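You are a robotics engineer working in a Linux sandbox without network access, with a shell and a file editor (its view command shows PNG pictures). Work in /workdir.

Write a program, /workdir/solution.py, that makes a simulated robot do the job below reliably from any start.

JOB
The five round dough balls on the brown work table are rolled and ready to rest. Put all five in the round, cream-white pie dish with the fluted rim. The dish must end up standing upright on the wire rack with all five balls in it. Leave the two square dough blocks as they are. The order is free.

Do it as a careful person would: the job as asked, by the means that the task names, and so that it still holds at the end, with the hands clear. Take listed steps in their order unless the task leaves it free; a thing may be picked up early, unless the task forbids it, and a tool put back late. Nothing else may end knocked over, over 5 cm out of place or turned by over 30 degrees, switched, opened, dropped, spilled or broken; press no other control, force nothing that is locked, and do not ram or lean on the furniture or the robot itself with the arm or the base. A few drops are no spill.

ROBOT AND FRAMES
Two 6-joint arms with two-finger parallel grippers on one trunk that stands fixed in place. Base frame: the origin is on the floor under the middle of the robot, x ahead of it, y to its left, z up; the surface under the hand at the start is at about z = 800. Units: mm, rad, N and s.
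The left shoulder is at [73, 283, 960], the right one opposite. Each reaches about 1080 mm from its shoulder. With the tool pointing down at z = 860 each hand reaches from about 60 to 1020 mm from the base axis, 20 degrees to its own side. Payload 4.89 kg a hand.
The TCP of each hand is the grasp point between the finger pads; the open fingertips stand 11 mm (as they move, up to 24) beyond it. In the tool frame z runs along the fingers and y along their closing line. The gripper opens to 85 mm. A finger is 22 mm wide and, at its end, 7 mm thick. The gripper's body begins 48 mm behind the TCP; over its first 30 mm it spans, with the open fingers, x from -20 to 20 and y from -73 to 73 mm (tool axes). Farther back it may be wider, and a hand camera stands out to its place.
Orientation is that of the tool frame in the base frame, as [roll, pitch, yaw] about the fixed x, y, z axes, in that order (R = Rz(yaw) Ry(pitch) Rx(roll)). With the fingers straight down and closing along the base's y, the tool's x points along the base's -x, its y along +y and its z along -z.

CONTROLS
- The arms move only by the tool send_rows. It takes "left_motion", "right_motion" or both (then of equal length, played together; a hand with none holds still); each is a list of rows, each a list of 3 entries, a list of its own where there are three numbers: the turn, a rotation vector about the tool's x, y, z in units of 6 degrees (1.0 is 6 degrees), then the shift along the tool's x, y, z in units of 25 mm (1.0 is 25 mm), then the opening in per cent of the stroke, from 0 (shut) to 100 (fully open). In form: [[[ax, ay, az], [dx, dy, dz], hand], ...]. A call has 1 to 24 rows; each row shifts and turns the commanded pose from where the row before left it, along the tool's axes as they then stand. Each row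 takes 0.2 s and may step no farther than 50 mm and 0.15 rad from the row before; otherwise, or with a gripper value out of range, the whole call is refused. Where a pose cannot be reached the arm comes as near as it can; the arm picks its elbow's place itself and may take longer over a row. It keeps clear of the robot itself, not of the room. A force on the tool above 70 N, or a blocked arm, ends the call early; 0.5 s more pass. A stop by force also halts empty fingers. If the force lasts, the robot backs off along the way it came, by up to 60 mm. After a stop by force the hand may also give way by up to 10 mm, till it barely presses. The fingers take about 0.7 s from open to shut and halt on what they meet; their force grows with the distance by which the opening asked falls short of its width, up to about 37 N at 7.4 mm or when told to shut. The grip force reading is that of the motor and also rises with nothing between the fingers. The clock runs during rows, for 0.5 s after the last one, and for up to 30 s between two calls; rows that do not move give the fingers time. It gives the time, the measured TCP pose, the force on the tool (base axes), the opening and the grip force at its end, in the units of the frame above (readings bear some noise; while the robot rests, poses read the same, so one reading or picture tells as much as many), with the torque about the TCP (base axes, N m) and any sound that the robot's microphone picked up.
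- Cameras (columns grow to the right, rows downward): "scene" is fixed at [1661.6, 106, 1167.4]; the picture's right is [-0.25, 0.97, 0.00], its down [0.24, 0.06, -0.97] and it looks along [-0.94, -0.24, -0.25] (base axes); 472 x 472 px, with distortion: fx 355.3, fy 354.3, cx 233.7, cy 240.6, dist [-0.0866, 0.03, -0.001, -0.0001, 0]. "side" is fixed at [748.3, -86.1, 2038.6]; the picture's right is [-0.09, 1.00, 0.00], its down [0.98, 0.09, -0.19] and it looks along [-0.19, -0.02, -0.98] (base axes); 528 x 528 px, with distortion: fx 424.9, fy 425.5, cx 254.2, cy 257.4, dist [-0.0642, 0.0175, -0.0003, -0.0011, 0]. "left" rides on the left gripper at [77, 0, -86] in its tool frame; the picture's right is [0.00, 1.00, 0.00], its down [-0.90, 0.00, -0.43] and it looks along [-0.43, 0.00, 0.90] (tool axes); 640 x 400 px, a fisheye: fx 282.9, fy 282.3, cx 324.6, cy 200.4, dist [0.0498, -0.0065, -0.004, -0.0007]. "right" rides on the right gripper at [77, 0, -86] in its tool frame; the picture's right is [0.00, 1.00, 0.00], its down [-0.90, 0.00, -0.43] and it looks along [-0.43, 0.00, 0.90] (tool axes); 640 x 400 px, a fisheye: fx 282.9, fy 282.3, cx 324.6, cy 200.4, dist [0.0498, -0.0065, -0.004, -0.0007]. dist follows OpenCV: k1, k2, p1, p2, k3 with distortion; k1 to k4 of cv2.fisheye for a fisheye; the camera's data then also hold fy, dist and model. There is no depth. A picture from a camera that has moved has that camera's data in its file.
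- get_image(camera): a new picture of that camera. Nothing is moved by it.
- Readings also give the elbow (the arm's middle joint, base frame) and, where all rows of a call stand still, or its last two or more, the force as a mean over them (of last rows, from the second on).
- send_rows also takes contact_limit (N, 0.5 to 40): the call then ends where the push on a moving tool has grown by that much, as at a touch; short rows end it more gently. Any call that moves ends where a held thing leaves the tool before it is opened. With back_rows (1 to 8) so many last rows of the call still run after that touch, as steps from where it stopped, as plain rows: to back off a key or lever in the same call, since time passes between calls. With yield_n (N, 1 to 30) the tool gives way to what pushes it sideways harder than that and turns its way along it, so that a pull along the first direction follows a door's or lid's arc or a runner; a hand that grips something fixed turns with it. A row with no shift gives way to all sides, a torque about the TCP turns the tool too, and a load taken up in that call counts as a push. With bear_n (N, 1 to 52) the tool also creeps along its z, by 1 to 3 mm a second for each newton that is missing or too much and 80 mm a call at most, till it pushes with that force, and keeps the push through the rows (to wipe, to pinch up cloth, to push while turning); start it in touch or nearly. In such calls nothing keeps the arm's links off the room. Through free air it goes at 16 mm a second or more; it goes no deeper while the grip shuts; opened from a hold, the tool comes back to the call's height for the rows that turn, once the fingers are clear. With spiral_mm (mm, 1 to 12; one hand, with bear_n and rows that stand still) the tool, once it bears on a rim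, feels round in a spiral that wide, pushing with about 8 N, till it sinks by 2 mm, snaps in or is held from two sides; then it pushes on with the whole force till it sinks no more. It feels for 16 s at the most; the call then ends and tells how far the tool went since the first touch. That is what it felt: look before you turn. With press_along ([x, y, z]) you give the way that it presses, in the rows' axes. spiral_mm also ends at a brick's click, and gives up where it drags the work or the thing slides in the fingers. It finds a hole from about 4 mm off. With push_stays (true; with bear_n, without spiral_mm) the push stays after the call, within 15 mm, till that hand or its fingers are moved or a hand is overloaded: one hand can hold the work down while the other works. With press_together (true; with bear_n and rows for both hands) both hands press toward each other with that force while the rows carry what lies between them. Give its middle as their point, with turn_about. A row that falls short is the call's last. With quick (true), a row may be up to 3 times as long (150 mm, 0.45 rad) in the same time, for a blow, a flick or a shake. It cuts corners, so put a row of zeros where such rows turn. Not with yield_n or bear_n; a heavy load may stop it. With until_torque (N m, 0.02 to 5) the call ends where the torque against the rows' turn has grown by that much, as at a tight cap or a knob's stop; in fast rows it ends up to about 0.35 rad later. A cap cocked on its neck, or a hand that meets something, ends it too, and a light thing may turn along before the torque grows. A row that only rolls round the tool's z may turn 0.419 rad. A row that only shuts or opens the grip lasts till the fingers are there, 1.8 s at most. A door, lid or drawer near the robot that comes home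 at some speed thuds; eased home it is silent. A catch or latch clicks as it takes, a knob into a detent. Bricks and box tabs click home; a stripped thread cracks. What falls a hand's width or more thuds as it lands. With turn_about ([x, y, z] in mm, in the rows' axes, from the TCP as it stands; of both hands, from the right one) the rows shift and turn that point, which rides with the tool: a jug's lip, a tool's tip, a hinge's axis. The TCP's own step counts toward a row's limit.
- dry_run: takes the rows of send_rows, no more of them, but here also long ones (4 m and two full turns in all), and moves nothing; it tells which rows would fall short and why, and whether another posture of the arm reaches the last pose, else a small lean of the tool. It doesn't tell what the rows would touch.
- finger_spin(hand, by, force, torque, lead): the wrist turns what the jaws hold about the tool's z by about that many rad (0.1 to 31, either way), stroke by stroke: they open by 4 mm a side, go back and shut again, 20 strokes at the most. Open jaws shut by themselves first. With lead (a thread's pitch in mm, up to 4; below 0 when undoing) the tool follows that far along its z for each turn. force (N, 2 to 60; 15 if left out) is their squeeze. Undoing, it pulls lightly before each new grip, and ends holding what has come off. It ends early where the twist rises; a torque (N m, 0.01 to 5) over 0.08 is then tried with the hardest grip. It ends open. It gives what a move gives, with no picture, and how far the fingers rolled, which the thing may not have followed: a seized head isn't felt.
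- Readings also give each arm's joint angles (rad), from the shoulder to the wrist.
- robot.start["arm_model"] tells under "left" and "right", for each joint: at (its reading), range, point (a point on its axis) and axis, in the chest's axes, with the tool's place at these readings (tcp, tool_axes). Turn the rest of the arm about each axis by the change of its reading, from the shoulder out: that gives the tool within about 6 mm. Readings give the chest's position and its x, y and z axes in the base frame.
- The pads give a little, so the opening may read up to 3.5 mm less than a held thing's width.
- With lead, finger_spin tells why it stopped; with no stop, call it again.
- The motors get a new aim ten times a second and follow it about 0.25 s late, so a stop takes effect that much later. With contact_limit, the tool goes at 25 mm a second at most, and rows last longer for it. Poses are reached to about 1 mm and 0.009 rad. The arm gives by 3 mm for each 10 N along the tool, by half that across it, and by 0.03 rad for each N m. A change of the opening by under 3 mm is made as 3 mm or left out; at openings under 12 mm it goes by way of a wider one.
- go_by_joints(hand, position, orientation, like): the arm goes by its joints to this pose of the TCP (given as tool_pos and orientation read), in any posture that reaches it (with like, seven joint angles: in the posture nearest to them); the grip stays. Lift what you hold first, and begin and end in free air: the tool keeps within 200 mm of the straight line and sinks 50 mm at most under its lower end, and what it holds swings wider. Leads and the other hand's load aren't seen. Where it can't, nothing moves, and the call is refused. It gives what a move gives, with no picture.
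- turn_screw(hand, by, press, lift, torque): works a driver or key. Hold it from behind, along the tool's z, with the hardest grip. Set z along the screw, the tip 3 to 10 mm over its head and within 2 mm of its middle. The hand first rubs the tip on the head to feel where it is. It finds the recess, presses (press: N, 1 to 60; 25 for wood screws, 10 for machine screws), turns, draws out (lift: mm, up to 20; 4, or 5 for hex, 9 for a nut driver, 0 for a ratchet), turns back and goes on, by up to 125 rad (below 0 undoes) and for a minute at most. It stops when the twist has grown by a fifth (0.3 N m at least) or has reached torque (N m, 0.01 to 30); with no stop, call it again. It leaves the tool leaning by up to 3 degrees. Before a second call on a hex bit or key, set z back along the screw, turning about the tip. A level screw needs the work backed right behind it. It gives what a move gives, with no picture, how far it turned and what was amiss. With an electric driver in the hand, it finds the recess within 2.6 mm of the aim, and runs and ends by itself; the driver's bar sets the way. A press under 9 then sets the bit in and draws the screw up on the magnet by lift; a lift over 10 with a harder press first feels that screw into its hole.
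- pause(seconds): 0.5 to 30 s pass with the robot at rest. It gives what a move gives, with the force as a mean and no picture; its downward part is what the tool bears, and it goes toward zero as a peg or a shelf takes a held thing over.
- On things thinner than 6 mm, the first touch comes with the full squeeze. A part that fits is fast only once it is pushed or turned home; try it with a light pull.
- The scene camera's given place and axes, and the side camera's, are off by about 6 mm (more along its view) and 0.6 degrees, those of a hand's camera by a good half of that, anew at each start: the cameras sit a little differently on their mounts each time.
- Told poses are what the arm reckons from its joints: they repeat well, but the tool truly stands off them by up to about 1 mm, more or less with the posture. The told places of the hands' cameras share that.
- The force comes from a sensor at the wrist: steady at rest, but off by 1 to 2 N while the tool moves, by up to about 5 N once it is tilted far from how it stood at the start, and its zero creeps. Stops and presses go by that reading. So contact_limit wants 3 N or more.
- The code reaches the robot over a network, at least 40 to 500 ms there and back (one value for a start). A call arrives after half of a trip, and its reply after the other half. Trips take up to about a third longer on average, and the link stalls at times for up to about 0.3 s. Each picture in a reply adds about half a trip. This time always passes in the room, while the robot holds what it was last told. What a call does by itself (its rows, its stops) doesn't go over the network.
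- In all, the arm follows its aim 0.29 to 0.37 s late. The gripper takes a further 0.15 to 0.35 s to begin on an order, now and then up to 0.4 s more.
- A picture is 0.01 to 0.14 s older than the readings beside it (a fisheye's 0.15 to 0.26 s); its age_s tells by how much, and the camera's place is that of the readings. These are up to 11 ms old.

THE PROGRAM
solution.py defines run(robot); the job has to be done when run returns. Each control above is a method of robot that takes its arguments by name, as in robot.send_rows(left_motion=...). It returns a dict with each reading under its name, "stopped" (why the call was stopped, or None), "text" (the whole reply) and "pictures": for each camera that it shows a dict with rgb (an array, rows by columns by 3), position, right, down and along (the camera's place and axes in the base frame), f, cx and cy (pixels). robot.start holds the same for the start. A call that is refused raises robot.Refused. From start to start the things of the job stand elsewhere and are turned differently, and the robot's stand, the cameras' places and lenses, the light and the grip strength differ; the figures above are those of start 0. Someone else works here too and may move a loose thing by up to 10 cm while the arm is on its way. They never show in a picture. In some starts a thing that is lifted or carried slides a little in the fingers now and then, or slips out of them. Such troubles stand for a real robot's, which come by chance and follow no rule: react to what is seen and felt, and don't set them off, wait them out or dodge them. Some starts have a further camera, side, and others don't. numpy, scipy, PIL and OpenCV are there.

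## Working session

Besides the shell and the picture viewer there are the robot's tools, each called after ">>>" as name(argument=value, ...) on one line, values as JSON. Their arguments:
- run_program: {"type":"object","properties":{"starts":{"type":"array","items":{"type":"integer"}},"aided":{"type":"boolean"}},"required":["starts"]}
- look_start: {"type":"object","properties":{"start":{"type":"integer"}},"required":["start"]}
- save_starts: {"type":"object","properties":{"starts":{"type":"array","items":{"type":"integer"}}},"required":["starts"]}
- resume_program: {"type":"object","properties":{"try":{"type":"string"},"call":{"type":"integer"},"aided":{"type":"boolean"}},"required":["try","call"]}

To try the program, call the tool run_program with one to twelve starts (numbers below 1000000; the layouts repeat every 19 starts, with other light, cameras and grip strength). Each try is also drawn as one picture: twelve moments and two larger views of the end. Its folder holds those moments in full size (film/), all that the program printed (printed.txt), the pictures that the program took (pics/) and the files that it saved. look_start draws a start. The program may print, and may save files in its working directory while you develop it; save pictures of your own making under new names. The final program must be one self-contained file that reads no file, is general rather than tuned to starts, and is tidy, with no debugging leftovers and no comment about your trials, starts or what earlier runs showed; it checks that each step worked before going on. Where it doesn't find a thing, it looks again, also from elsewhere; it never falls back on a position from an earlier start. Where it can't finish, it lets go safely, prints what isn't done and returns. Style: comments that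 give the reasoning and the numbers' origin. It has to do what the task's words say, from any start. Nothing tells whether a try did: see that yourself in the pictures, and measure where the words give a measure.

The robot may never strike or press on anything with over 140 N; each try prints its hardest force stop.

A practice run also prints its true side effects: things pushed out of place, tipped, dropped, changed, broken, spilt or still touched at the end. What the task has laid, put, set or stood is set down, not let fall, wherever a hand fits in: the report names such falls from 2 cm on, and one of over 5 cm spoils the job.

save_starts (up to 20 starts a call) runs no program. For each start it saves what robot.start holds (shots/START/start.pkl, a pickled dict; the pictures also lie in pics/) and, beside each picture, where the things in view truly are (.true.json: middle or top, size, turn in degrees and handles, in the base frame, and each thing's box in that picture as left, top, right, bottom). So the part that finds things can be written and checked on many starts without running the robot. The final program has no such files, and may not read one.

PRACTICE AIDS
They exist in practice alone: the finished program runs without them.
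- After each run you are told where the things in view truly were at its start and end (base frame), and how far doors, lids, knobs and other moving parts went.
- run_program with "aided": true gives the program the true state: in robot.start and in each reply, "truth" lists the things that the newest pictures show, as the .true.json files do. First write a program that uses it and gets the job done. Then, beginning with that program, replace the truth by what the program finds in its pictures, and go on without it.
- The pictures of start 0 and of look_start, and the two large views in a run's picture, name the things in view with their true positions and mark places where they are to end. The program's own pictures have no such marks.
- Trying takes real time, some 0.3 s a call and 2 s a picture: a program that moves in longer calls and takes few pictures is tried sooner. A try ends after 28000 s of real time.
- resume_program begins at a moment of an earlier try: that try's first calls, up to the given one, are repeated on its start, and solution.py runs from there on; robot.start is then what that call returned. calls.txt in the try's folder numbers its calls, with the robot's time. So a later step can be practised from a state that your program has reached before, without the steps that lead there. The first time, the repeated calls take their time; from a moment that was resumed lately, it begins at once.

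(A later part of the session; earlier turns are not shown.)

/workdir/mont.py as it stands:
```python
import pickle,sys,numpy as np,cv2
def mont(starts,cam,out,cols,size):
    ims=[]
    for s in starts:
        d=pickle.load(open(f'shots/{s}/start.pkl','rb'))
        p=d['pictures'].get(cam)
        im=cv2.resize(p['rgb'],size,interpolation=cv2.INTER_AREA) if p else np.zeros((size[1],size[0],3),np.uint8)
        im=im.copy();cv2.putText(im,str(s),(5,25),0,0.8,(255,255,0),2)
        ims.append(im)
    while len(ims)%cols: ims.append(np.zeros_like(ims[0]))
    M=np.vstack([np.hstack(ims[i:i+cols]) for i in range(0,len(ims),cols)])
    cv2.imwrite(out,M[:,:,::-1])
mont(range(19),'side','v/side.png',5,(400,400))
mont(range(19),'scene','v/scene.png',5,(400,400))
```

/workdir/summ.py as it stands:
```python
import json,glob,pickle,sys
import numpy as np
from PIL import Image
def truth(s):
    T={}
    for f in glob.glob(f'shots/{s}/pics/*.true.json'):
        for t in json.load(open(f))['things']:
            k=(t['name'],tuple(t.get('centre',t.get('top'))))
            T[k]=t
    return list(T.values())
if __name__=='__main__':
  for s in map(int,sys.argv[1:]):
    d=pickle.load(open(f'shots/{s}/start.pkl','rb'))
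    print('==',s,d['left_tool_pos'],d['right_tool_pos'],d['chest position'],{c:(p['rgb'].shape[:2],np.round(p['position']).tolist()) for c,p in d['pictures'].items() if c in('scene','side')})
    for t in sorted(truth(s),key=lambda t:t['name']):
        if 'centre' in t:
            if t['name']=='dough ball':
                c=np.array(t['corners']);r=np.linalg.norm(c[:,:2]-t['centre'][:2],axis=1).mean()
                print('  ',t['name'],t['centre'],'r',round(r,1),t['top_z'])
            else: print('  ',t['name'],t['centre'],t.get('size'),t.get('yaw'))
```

View /workdir/v/side.png

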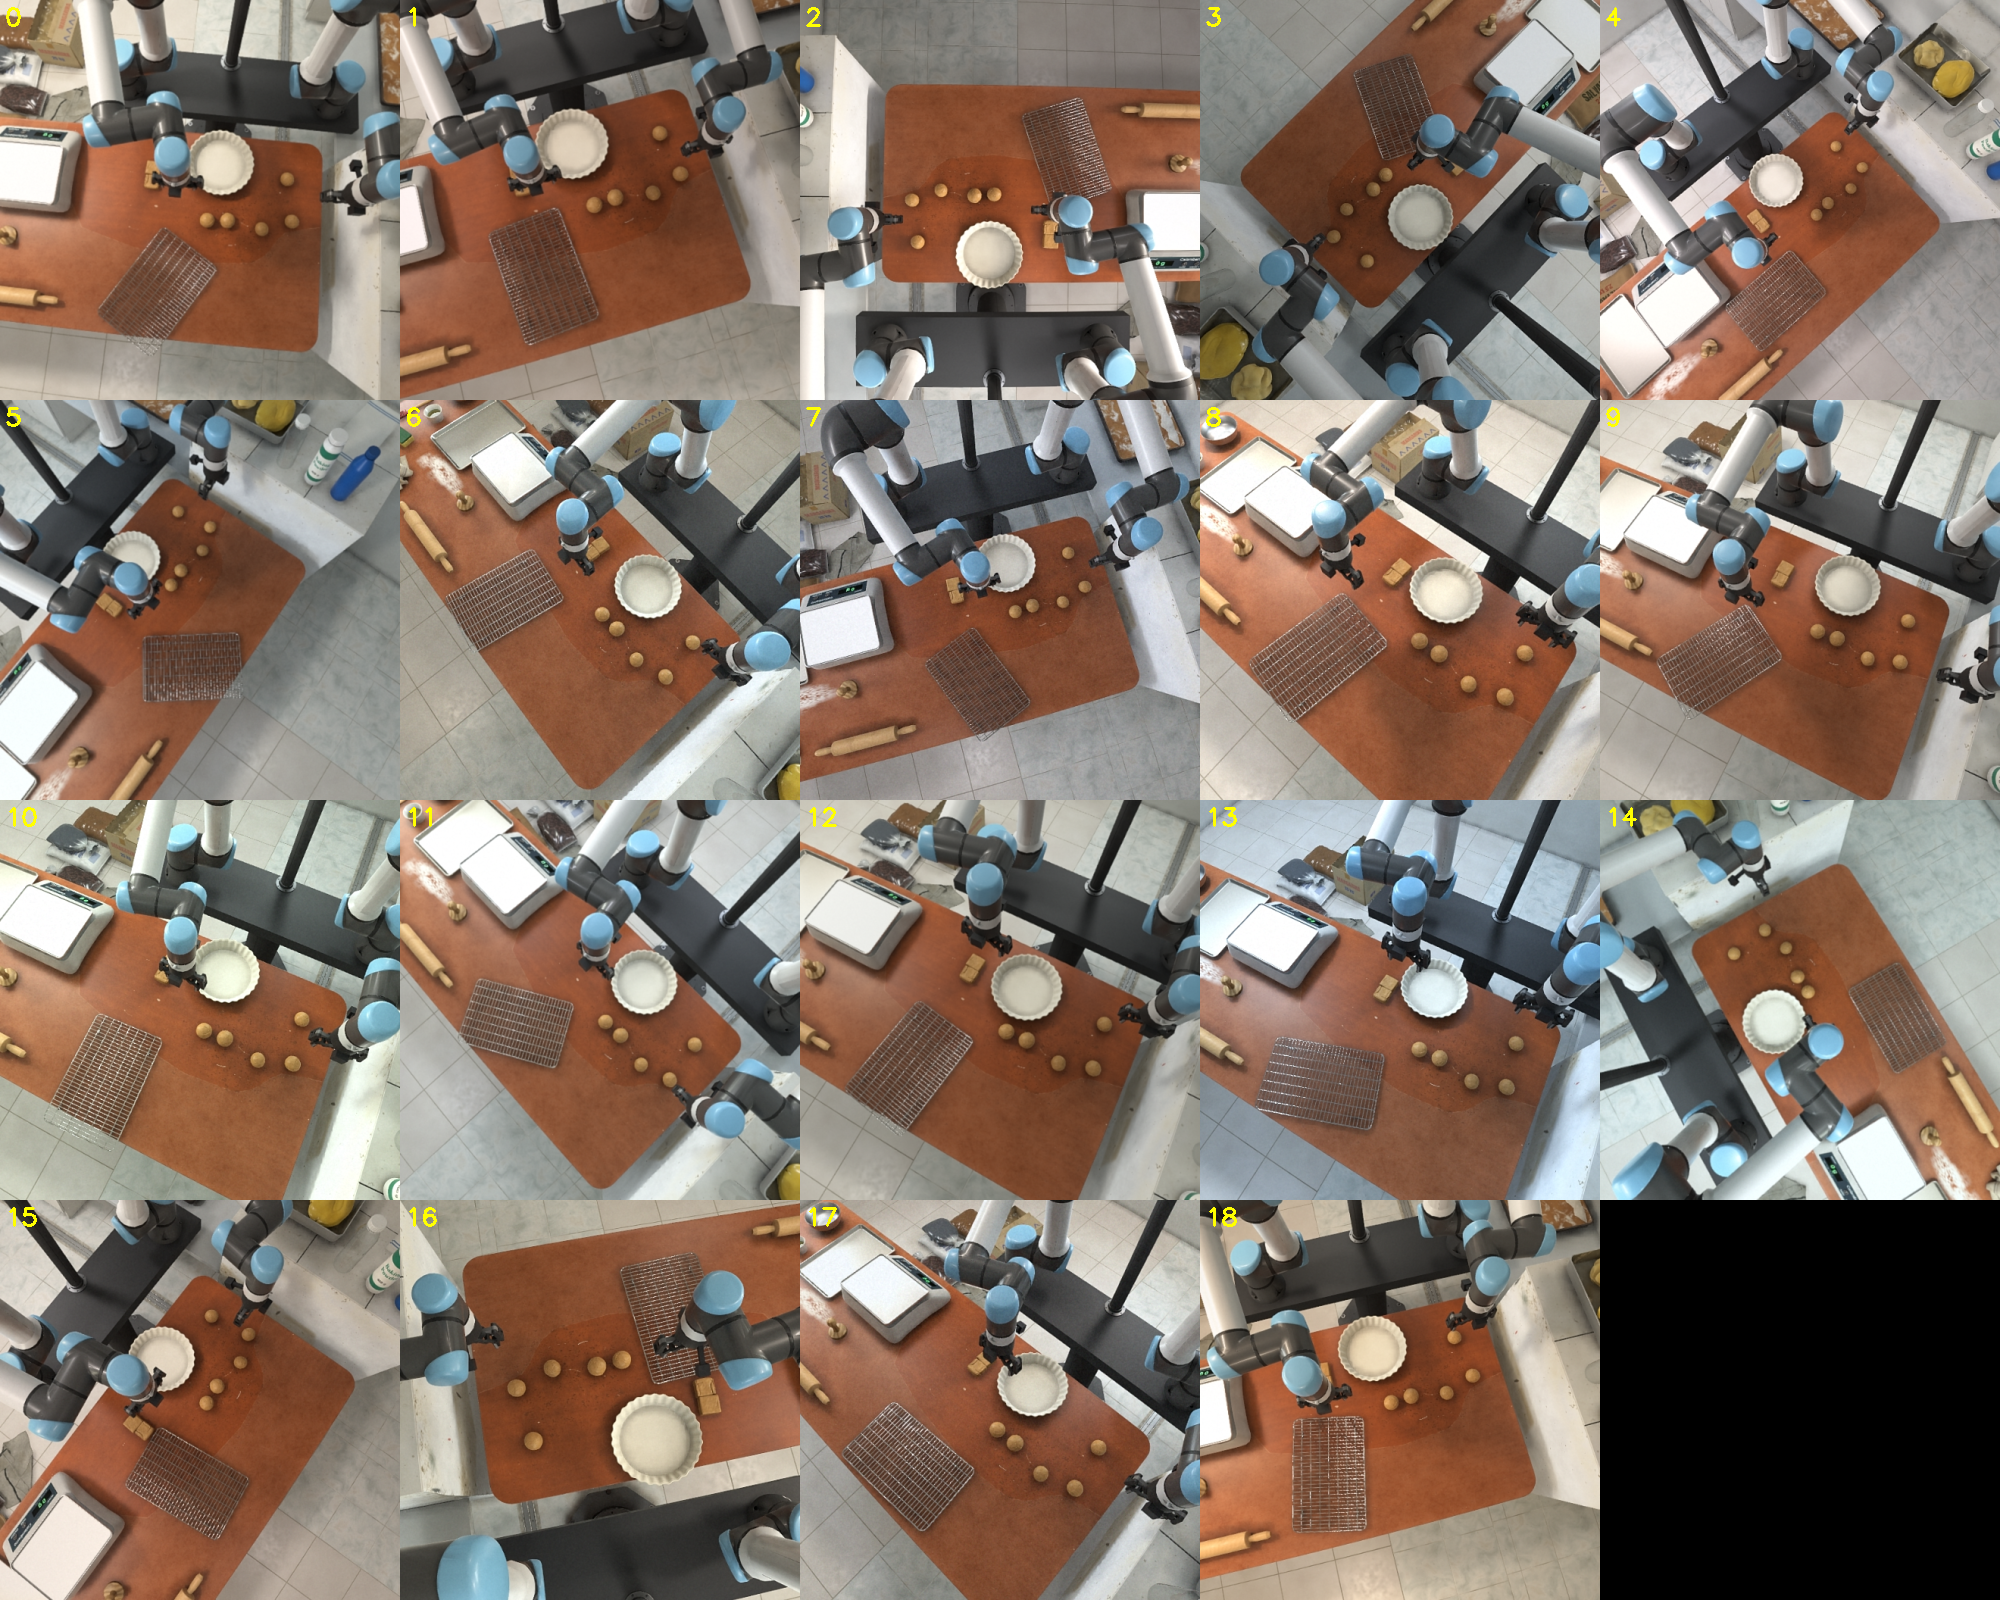

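View /workdir/v/scene.png

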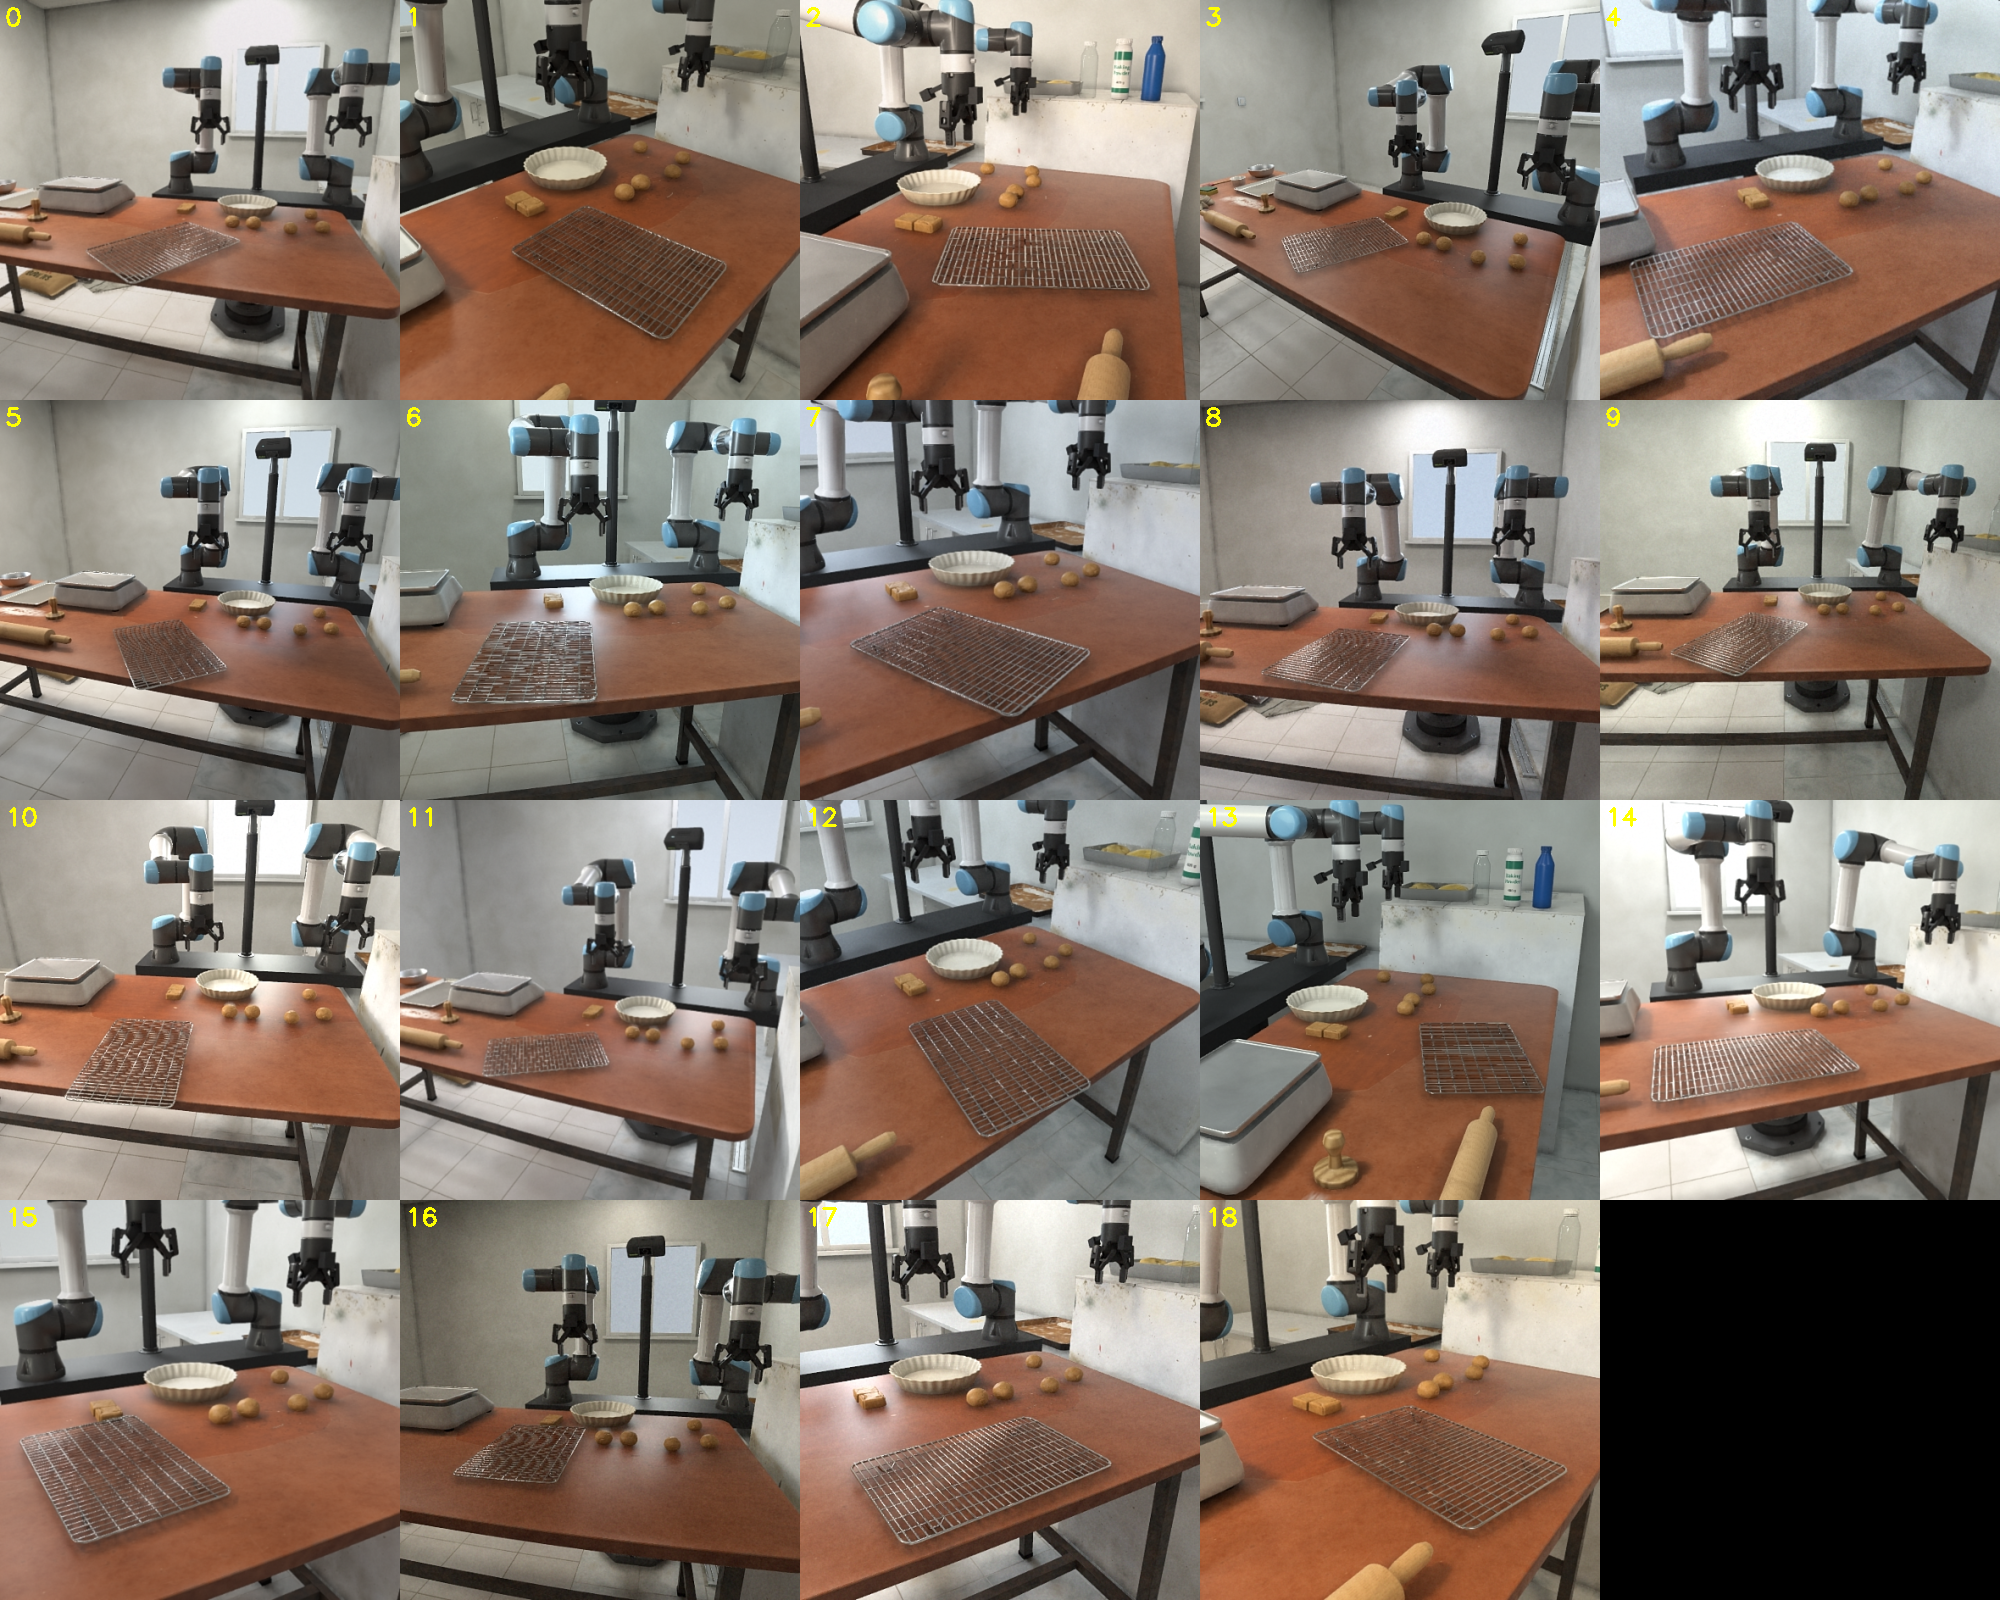

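```bash
cd /workdir; cat >> mont.py <<'E'
mont(range(19),'right','v/right.png',4,(500,312))
mont(range(19),'left','v/left.png',4,(500,312))
E
python3 mont.py; python3 - <<'E'
import sys; sys.path.insert(0,'/workdir')
from summ import truth
import pickle
for s in range(19):
    print(s,[ (t['name'],t.get('top'),t.get('yaw')) for t in truth(s) if 'top' in t])
    d=pickle.load(open(f'shots/{s}/start.pkl','rb'))
    print('   ',d['left_orientation'],d['right_orientation'],d['left_joint angles'],d['right_joint angles'], {c:(p['f'],p['rgb'].shape) for c,p in d['pictures'].items()})
E
```

```text
0 [('pie dish', [377.0, -13.0, 807.0], -72.0), ('rack', [877.0, -204.0, 818.0], 148.0)]
    [3.141, 0.0, 3.141] [3.14, 0.0, 3.14] [-0.091, -0.035, 0.0, 1.682, 1.649, 1.571, -0.091] [0.269, 0.106, 0.0, 1.557, 1.663, 1.571, 0.271] {'scene': (355.3, (472, 472, 3)), 'right': (282.9, (400, 640, 3)), 'left': (282.9, (400, 640, 3)), 'side': (424.9, (528, 528, 3))}
1 [('pie dish', [423.0, -62.0, 807.0], -104.0), ('rack', [834.0, -277.0, 818.0], -174.0)]
    [-3.14, -0.002, -3.142] [3.141, 0.002, 3.14] [-0.028, 0.18, 0.0, 1.609, 1.787, 1.569, -0.028] [0.155, 0.19, 0.0, 1.457, 1.649, 1.571, 0.155] {'scene': (451.5, (472, 472, 3)), 'right': (282.9, (400, 640, 3)), 'left': (282.9, (400, 640, 3)), 'side': (576.9, (528, 528, 3))}
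2 [('pie dish', [420.0, 23.0, 807.0], 88.0), ('rack', [822.0, -286.0, 818.0], -162.0)]
    [-3.141, 0.0, 3.141] [3.141, 0.0, -3.141] [-0.171, 0.031, 0.0, 1.845, 1.876, 1.571, -0.169] [0.192, 0.225, 0.0, 1.63, 1.855, 1.571, 0.192] {'scene': (467.0, (472, 472, 3)), 'right': (282.9, (400, 640, 3)), 'left': (282.9, (400, 640, 3)), 'side': (407.2, (528, 528, 3))}
3 [('pie dish', [385.0, -19.0, 807.0], -178.0), ('rack', [767.0, -282.0, 818.0], -27.0)]
    [3.141, 0.0, -3.141] [3.14, 0.002, 3.142] [-0.054, 0.061, 0.0, 1.7, 1.761, 1.571, -0.052] [0.243, 0.096, 0.0, 1.688, 1.785, 1.571, 0.243] {'scene': (347.1, (472, 472, 3)), 'right': (282.9, (400, 640, 3)), 'left': (282.9, (400, 640, 3)), 'side': (392.2, (528, 528, 3))}
4 [('pie dish', [454.0, -83.0, 807.0], -170.0), ('rack', [870.0, -443.0, 818.0], 90.0)]
    [-3.142, 0.0, 3.141] [-3.142, 0.0, 3.141] [0.01, 0.005, 0.0, 1.728, 1.733, 1.571, 0.01] [-0.04, 0.258, 0.0, 1.391, 1.649, 1.571, -0.038] {'scene': (459.4, (472, 472, 3)), 'right': (282.9, (400, 640, 3)), 'left': (282.9, (400, 640, 3)), 'side': (339.5, (528, 528, 3))}
5 [('pie dish', [395.0, -60.0, 807.0], -171.0), ('rack', [879.0, -266.0, 818.0], -141.0)]
    [3.141, 0.0, 3.141] [-3.142, 0.0, 3.141] [-0.021, 0.016, 0.0, 1.74, 1.756, 1.571, -0.021] [0.173, 0.279, 0.0, 1.45, 1.731, 1.571, 0.175] {'scene': (348.9, (472, 472, 3)), 'right': (282.9, (400, 640, 3)), 'left': (282.9, (400, 640, 3)), 'side': (380.3, (528, 528, 3))}
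6 [('pie dish', [449.0, -64.0, 807.0], -82.0), ('rack', [904.0, -389.0, 818.0], -8.0)]
    [3.142, 0.0, -3.141] [-3.14, 0.001, 3.141] [0.03, 0.002, 0.0, 1.731, 1.733, 1.571, 0.03] [0.08, 0.269, 0.0, 1.506, 1.775, 1.573, 0.08] {'scene': (444.2, (472, 472, 3)), 'right': (282.9, (400, 640, 3)), 'left': (282.9, (400, 640, 3)), 'side': (419.5, (528, 528, 3))}
7 [('pie dish', [441.0, 20.0, 807.0], -94.0), ('rack', [898.0, -228.0, 818.0], 22.0)]
    [-3.14, 0.0, 3.142] [-3.142, 0.0, 3.14] [-0.093, 0.072, 0.0, 1.703, 1.777, 1.569, -0.093] [0.323, 0.195, 0.0, 1.649, 1.847, 1.571, 0.323] {'scene': (508.6, (472, 472, 3)), 'right': (282.9, (400, 640, 3)), 'left': (282.9, (400, 640, 3)), 'side': (374.1, (528, 528, 3))}
8 [('pie dish', [450.0, -84.0, 807.0], -90.0), ('rack', [898.0, -279.0, 818.0], 170.0)]
    [3.141, 0.0, -3.141] [-3.14, 0.0, 3.139] [0.141, -0.016, 0.0, 1.763, 1.747, 1.571, 0.141] [-0.031, 0.375, 0.0, 1.396, 1.772, 1.573, -0.03] {'scene': (371.7, (472, 472, 3)), 'right': (282.9, (400, 640, 3)), 'left': (282.9, (400, 640, 3)), 'side': (460.9, (528, 528, 3))}
9 [('pie dish', [386.0, -14.0, 807.0], 81.0), ('rack', [856.0, -328.0, 818.0], 150.0)]
    [-3.141, 0.002, 3.139] [-3.142, 0.0, 3.142] [-0.183, 0.211, 0.0, 1.522, 1.735, 1.571, -0.185] [-0.007, 0.297, 0.0, 1.459, 1.756, 1.571, -0.007] {'scene': (335.6, (472, 472, 3)), 'right': (282.9, (400, 640, 3)), 'left': (282.9, (400, 640, 3)), 'side': (440.4, (528, 528, 3))}
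10 [('pie dish', [417.0, -71.0, 807.0], 108.0), ('rack', [947.0, -277.0, 818.0], 3.0)]
    [-3.141, 0.0, -3.142] [-3.141, -0.002, -3.14] [-0.049, 0.152, 0.0, 1.628, 1.778, 1.571, -0.049] [0.243, 0.248, 0.0, 1.602, 1.85, 1.571, 0.241] {'scene': (385.8, (472, 472, 3)), 'right': (282.9, (400, 640, 3)), 'left': (282.9, (400, 640, 3)), 'side': (456.9, (528, 528, 3))}
11 [('pie dish', [387.0, -54.0, 807.0], -34.0), ('rack', [856.0, -282.0, 818.0], 122.0)]
    [3.141, 0.0, -3.141] [3.14, 0.0, -3.142] [-0.063, 0.173, 0.0, 1.63, 1.803, 1.571, -0.063] [0.204, 0.054, 0.0, 1.731, 1.785, 1.569, 0.204] {'scene': (452.9, (472, 472, 3)), 'right': (282.9, (400, 640, 3)), 'left': (282.9, (400, 640, 3)), 'side': (422.9, (528, 528, 3))}
12 [('pie dish', [474.0, -55.0, 807.0], 5.0), ('rack', [912.0, -285.0, 818.0], -8.0)]
    [3.141, 0.0, -3.141] [3.141, 0.0, 3.141] [-0.033, -0.07, 0.0, 1.881, 1.813, 1.571, -0.033] [0.208, 0.038, 0.0, 1.574, 1.613, 1.571, 0.208] {'scene': (434.7, (472, 472, 3)), 'right': (282.9, (400, 640, 3)), 'left': (282.9, (400, 640, 3)), 'side': (442.1, (528, 528, 3))}
13 [('pie dish', [412.0, -104.0, 807.0], -88.0), ('rack', [914.0, -289.0, 818.0], 109.0)]
    [3.14, -0.002, 3.14] [3.139, 0.002, -3.142] [0.152, -0.019, 0.0, 1.627, 1.607, 1.573, 0.15] [0.215, 0.047, 0.0, 1.574, 1.621, 1.569, 0.215] {'scene': (574.3, (472, 472, 3)), 'right': (282.9, (400, 640, 3)), 'left': (282.9, (400, 640, 3)), 'side': (435.7, (528, 528, 3))}
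14 [('pie dish', [420.0, -82.0, 807.0], 87.0), ('rack', [874.0, -324.0, 818.0], 89.0)]
    [-3.142, 0.0, 3.142] [3.14, 0.002, -3.142] [-0.159, 0.18, 0.0, 1.688, 1.868, 1.571, -0.159] [0.173, 0.003, 0.0, 1.642, 1.648, 1.569, 0.175] {'scene': (423.8, (472, 472, 3)), 'right': (282.9, (400, 640, 3)), 'left': (282.9, (400, 640, 3)), 'side': (388.1, (528, 528, 3))}
15 [('pie dish', [412.0, -60.0, 807.0], -90.0), ('rack', [768.0, -380.0, 818.0], 6.0)]
    [-3.142, 0.0, -3.142] [3.14, 0.0, 3.14] [0.168, 0.195, 0.0, 1.588, 1.784, 1.571, 0.168] [0.154, -0.016, 0.0, 1.62, 1.604, 1.569, 0.155] {'scene': (520.7, (472, 472, 3)), 'right': (282.9, (400, 640, 3)), 'left': (282.9, (400, 640, 3)), 'side': (402.4, (528, 528, 3))}
16 [('pie dish', [350.0, -140.0, 807.0], -172.0), ('rack', [714.0, -291.0, 818.0], -177.0)]
    [3.142, 0.0, -3.14] [-3.141, 0.0, 3.141] [0.014, 0.255, 0.0, 1.593, 1.848, 1.571, 0.016] [0.171, 0.014, 0.0, 1.737, 1.751, 1.571, 0.171] {'scene': (355.6, (472, 472, 3)), 'right': (282.9, (400, 640, 3)), 'left': (282.9, (400, 640, 3)), 'side': (517.5, (528, 528, 3))}
17 [('pie dish', [442.0, -15.0, 807.0], -70.0), ('rack', [945.0, -141.0, 818.0], -87.0)]
    [3.142, 0.0, 3.14] [3.14, 0.0, -3.14] [-0.33, 0.103, 0.0, 1.642, 1.745, 1.571, -0.332] [0.38, 0.239, 0.0, 1.513, 1.752, 1.569, 0.377] {'scene': (515.6, (472, 472, 3)), 'right': (282.9, (400, 640, 3)), 'left': (282.9, (400, 640, 3)), 'side': (456.2, (528, 528, 3))}
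18 [('pie dish', [438.0, -64.0, 807.0], 168.0), ('rack', [846.0, -323.0, 818.0], 168.0)]
    [-3.141, 0.0, -3.142] [3.141, 0.0, -3.142] [0.103, -0.038, 0.0, 1.859, 1.822, 1.571, 0.103] [0.098, 0.271, 0.0, 1.431, 1.702, 1.571, 0.098] {'scene': (524.3, (472, 472, 3)), 'right': (282.9, (400, 640, 3)), 'left': (282.9, (400, 640, 3)), 'side': (424.6, (528, 528, 3))}
```

View /workdir/v/right.png

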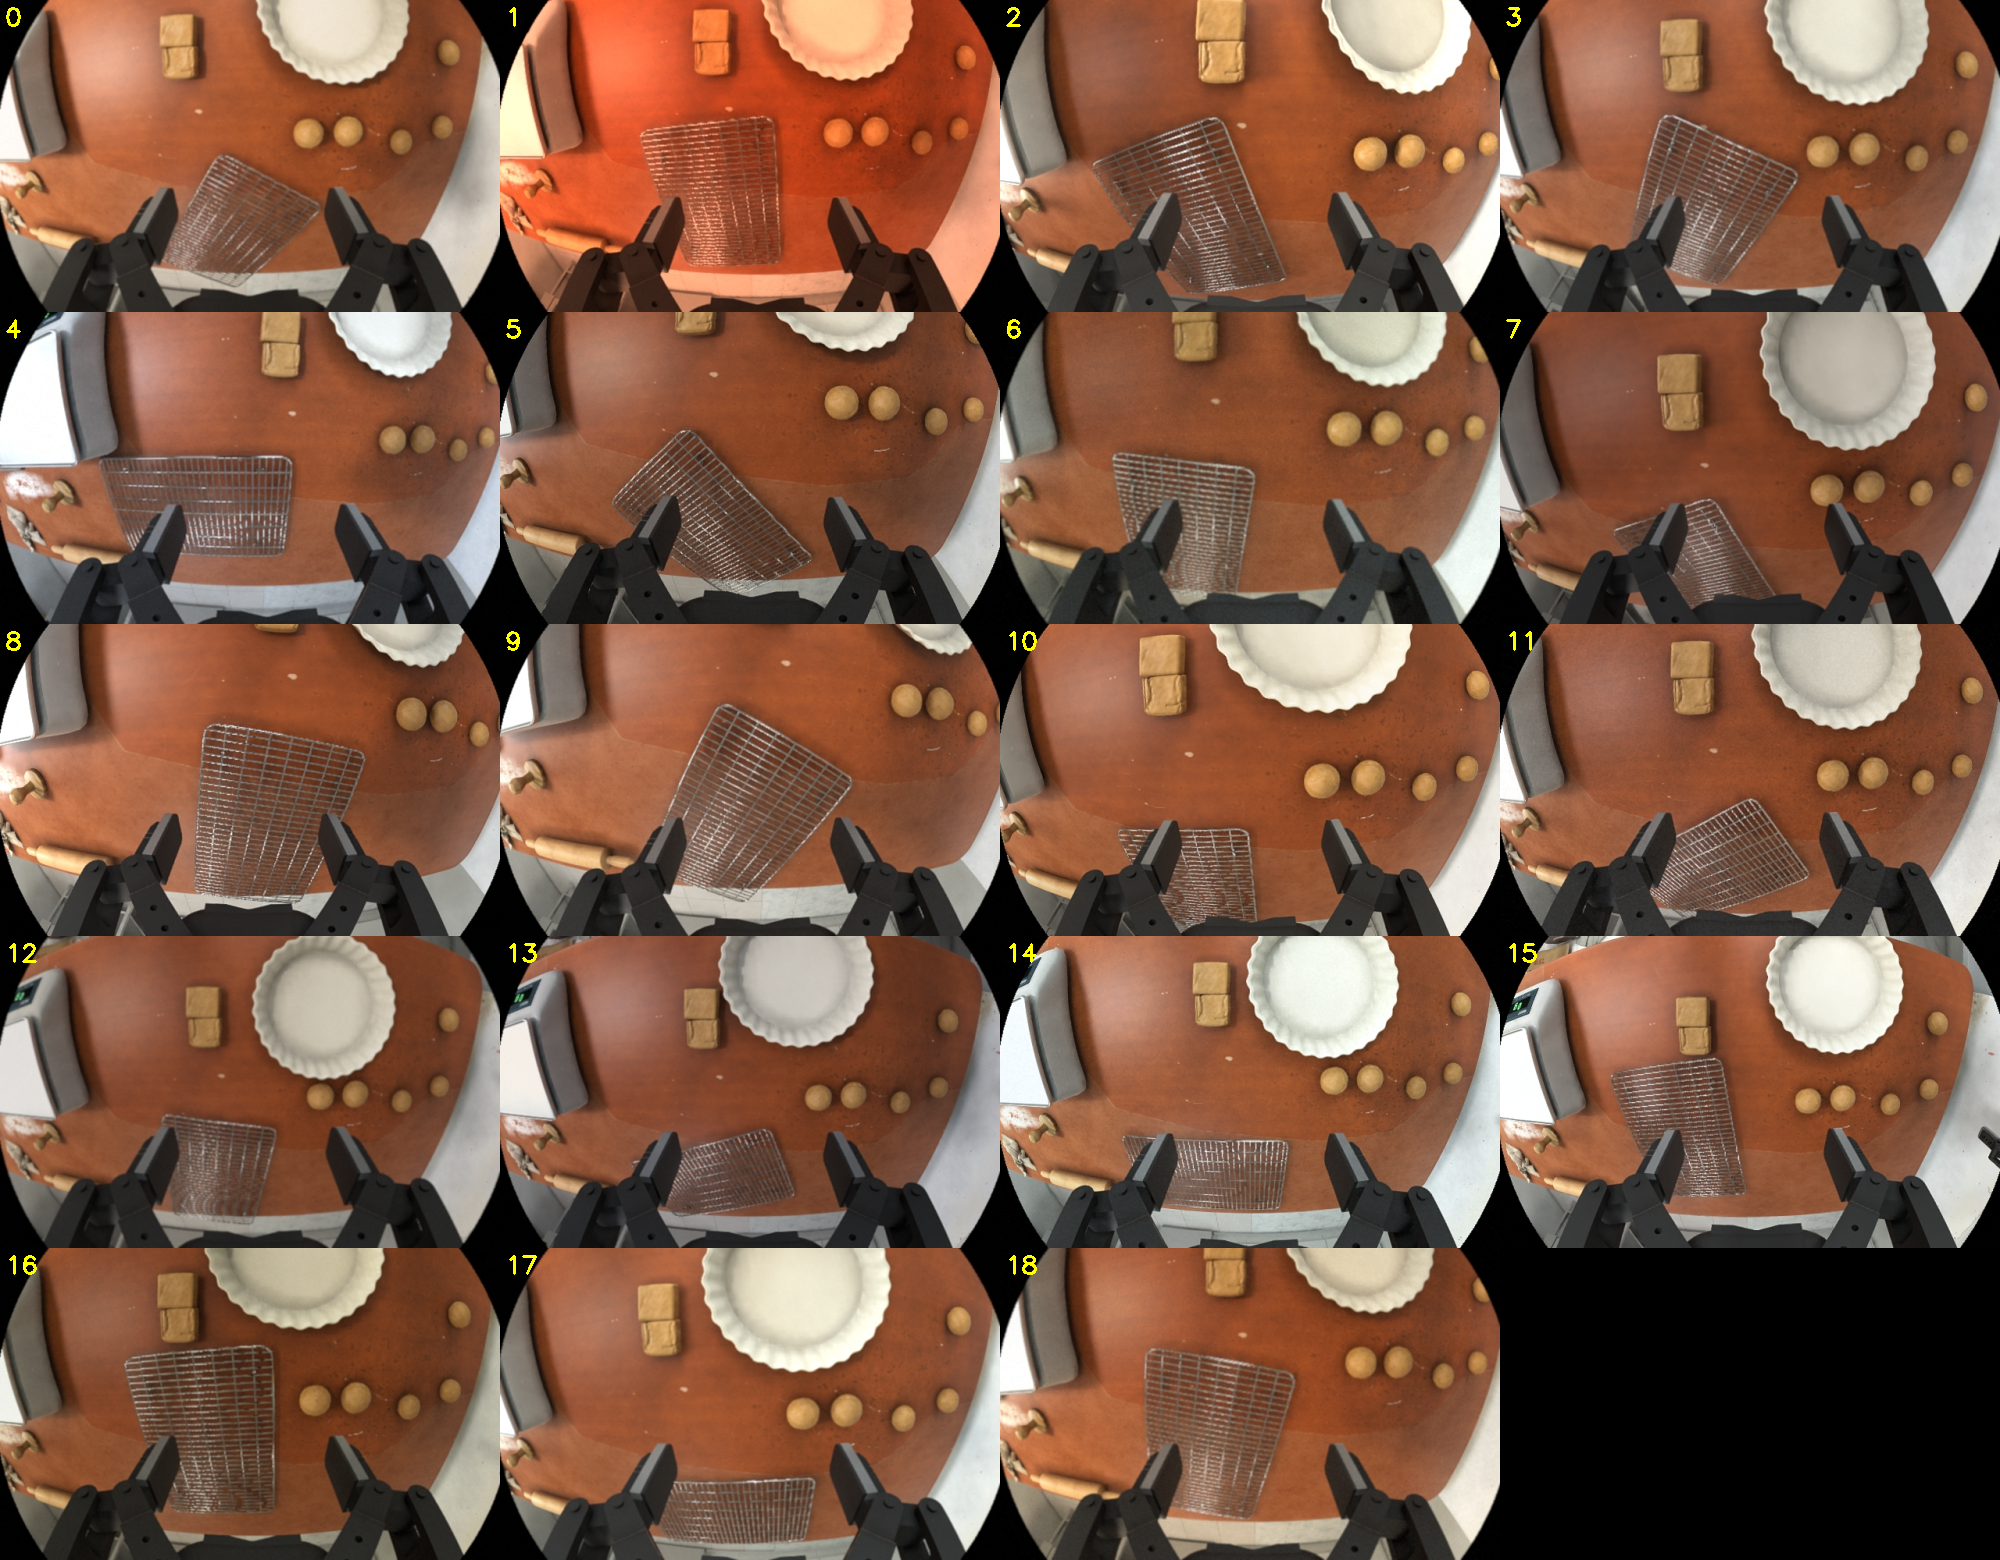

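View /workdir/v/left.png

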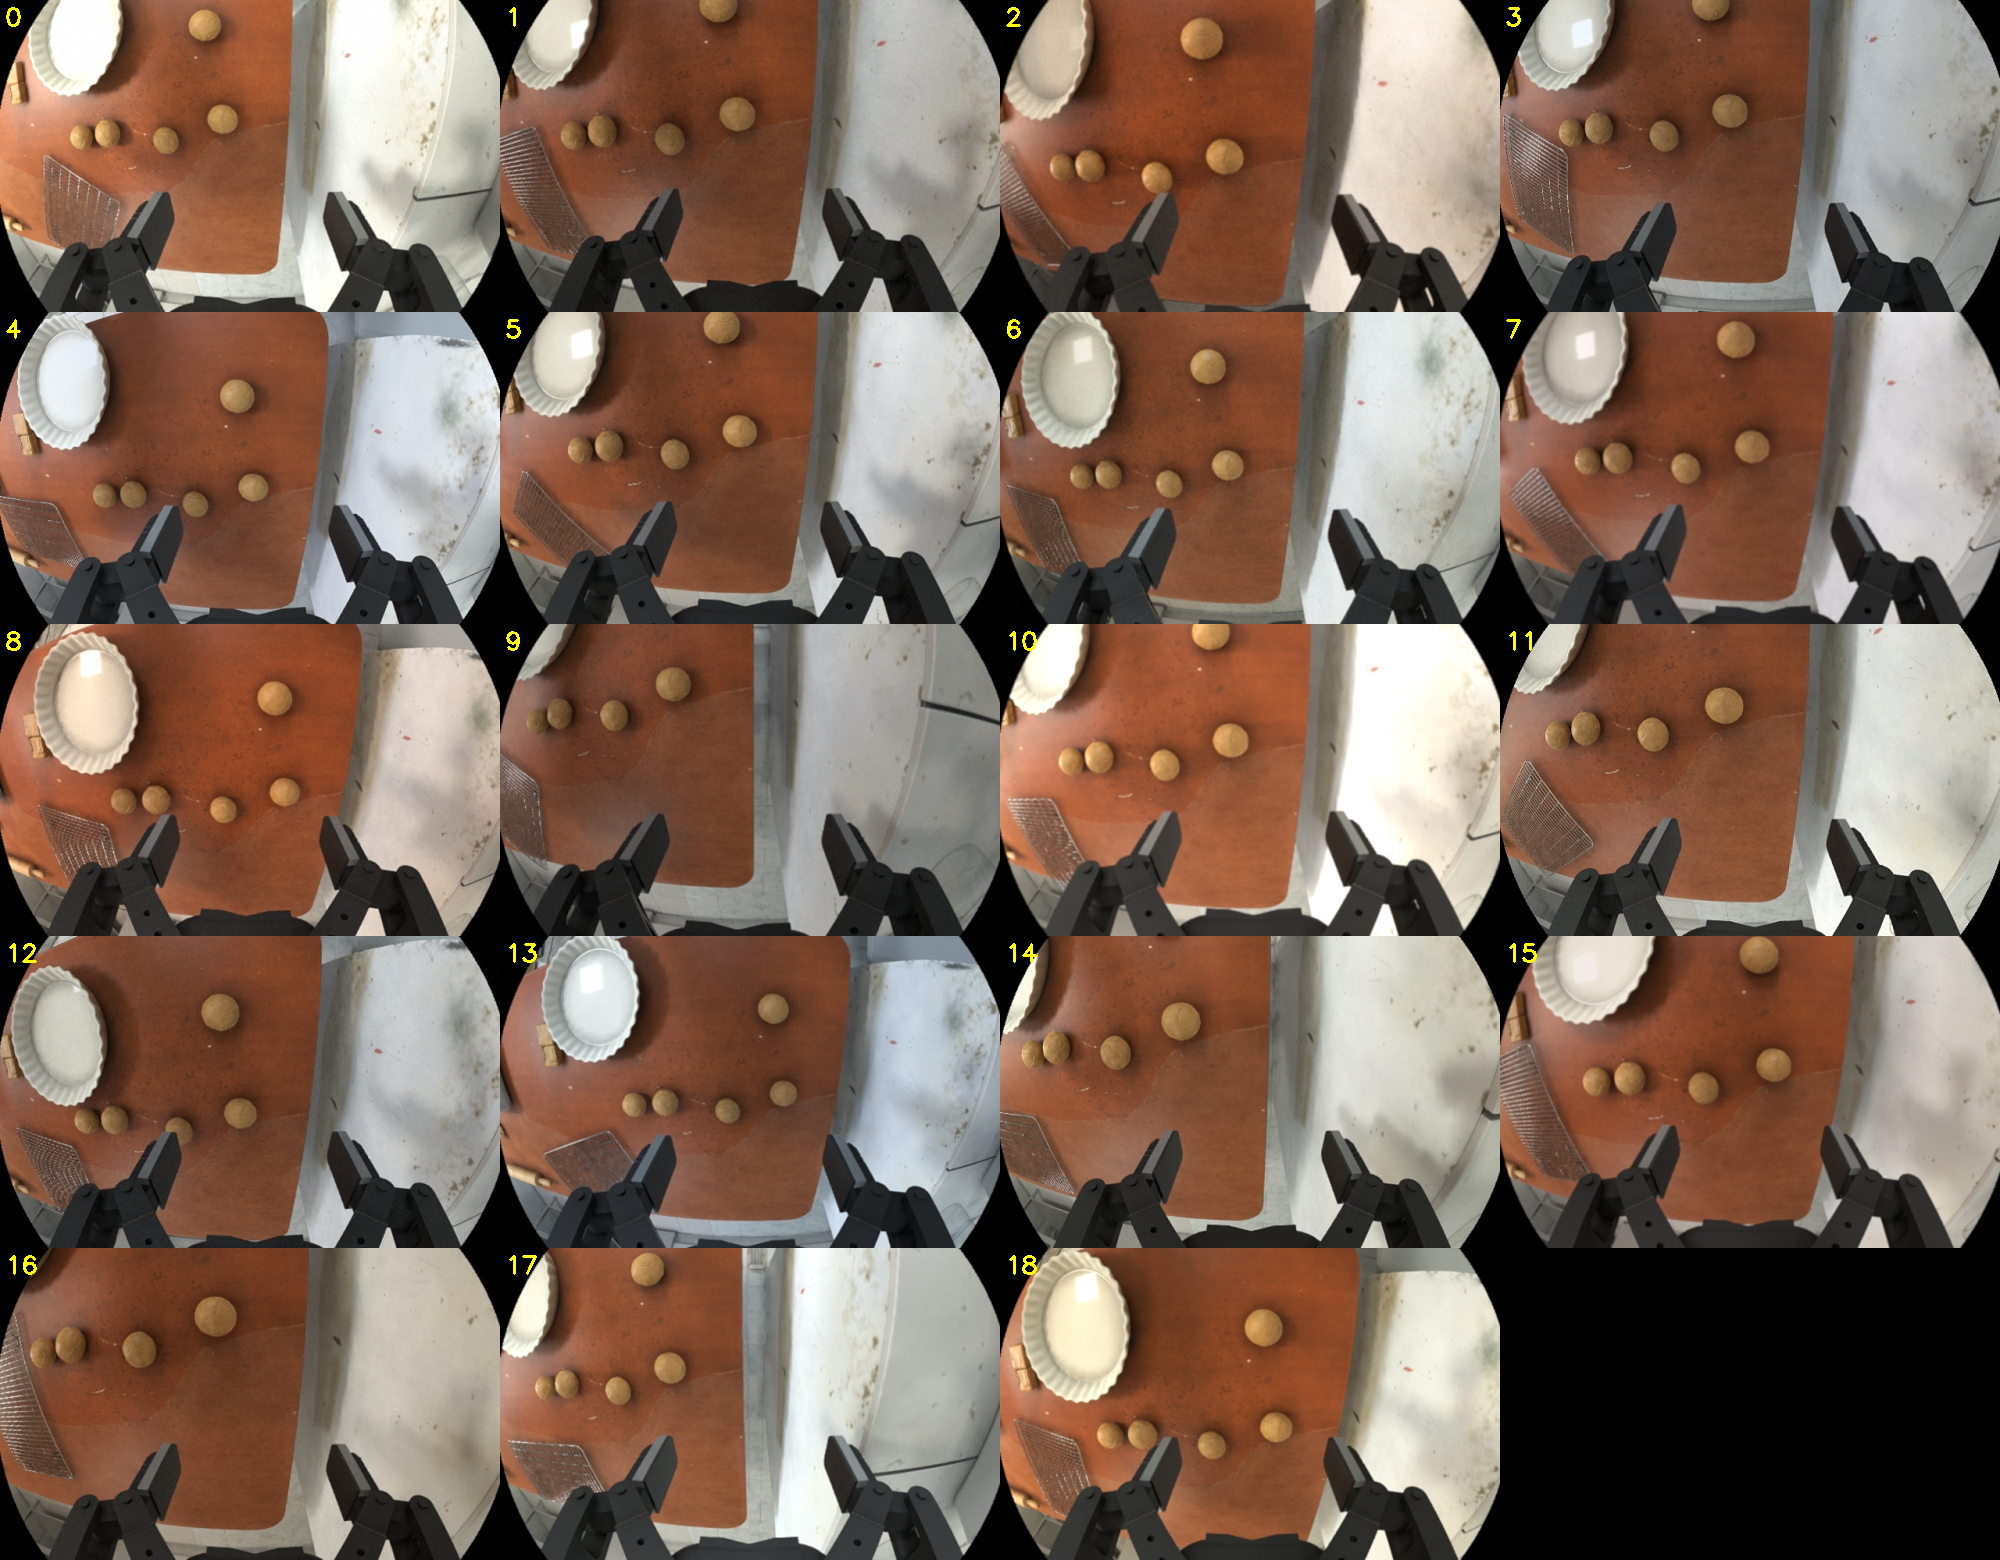

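```bash
cd /workdir; cat > base.py <<'E'
import numpy as np, cv2, time
from scipy.spatial.transform import Rotation as Rot
DOWN=np.array([[-1.,0,0],[0,1,0],[0,0,-1]])
def Rz(a): return Rot.from_euler('z',a).as_matrix()
def Rv(v): return Rot.from_rotvec(v).as_matrix()
class Bot:
    def __init__(s,robot):
        s.r=robot; s.last=robot.start; s.grip={h:100. for h in('left','right')}
    def pose(s,h):
        return np.array(s.last[h+'_tool_pos'],float),Rot.from_euler('xyz',s.last[h+'_orientation']).as_matrix()
    def rows(s,h,way,grip,step=40,turn=.12):
        p,R=s.pose(h); rows=[]
        for q,Q in way:
            q=np.array(q,float); Q=R if Q is None else Q
            w=Rot.from_matrix(R.T@Q).as_rotvec()
            n=int(max(1,np.ceil(np.linalg.norm(q-p)/step),np.ceil(np.linalg.norm(w)/turn)))
            d=(q-p)/n
            for i in range(n):
                rows.append([(w/n/np.radians(6)).tolist(),(R.T@d/25).tolist(),grip])
                R=R@Rv(w/n)
            p=q
        return rows
    def send(s,h,rows,**kw):
        t=time.time()
        for i in range(0,len(rows),24):
            s.last=s.r.send_rows(**{h+'_motion':rows[i:i+24]},**kw)
            if s.last['stopped']: break
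        s.show(h,time.time()-t)
        return s.last
    def show(s,h,t=0):
        l=s.last
        print(h,'t',l['clock'],'pos',l[h+'_tool_pos'],'ori',l[h+'_orientation'],'F',l[h+'_force'],'T',l[h+'_wrist_torque'],'open',l[h+'_opening'],'gf',l[h+'_grasp_force'],'stop',l['stopped'],list(l.get('pictures',{})),round(t,2))
    def move(s,h,q,Q=None,step=40,turn=.12,**kw):
        return s.send(h,s.rows(h,[(q,Q)],s.grip[h],step,turn),**kw)
    def open(s,h,mm,n=1):
        s.grip[h]=float(np.clip(mm/85*100,0,100))
        return s.send(h,[[[0,0,0],[0,0,0],s.grip[h]]]*n)
    def truth(s,name,rep=None):
        return [t for t in (rep or s.last).get('truth',[]) if t['name']==name and 'centre' in t]
E
cat > exp1.py <<'E'
def run(robot):
    b=Bot(robot)
    print(type(robot.start['truth']),str(robot.start['truth'])[:600])
    # ball test with left hand
    c=np.array([616.,165,818])
    b.move('left',c+[0,0,120],DOWN); print(b.last['text']); print(b.last.keys())
    robot.get_image(camera='left')
    b.move('left',c+[0,0,4],DOWN,step=25)
    for w in (70,60,56,53,50,47,44):
        b.open('left',w,2)
    b.move('left',c+[0,0,40],DOWN,step=15)
    b.last=robot.pause(seconds=1); b.show('left')
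    robot.get_image(camera='left')
    b.move('left',c+[0,0,4],DOWN,step=15)
    b.open('left',85,2)
    b.move('left',c+[0,100,250],DOWN)
    # look at the dish from low
    d=np.array([377.,-13,800])
    b.move('right',[377,-13,1000],DOWN)
    robot.get_image(camera='right')
    R=Rz(np.pi/2)@Rv([0,np.radians(-45),0])@DOWN
    b.move('right',[377,-190,900],R)
    r=robot.get_image(camera='right'); print(r['text'], r.keys())
E
cat base.py exp1.py > solution.py
```

```text
(no output)
```

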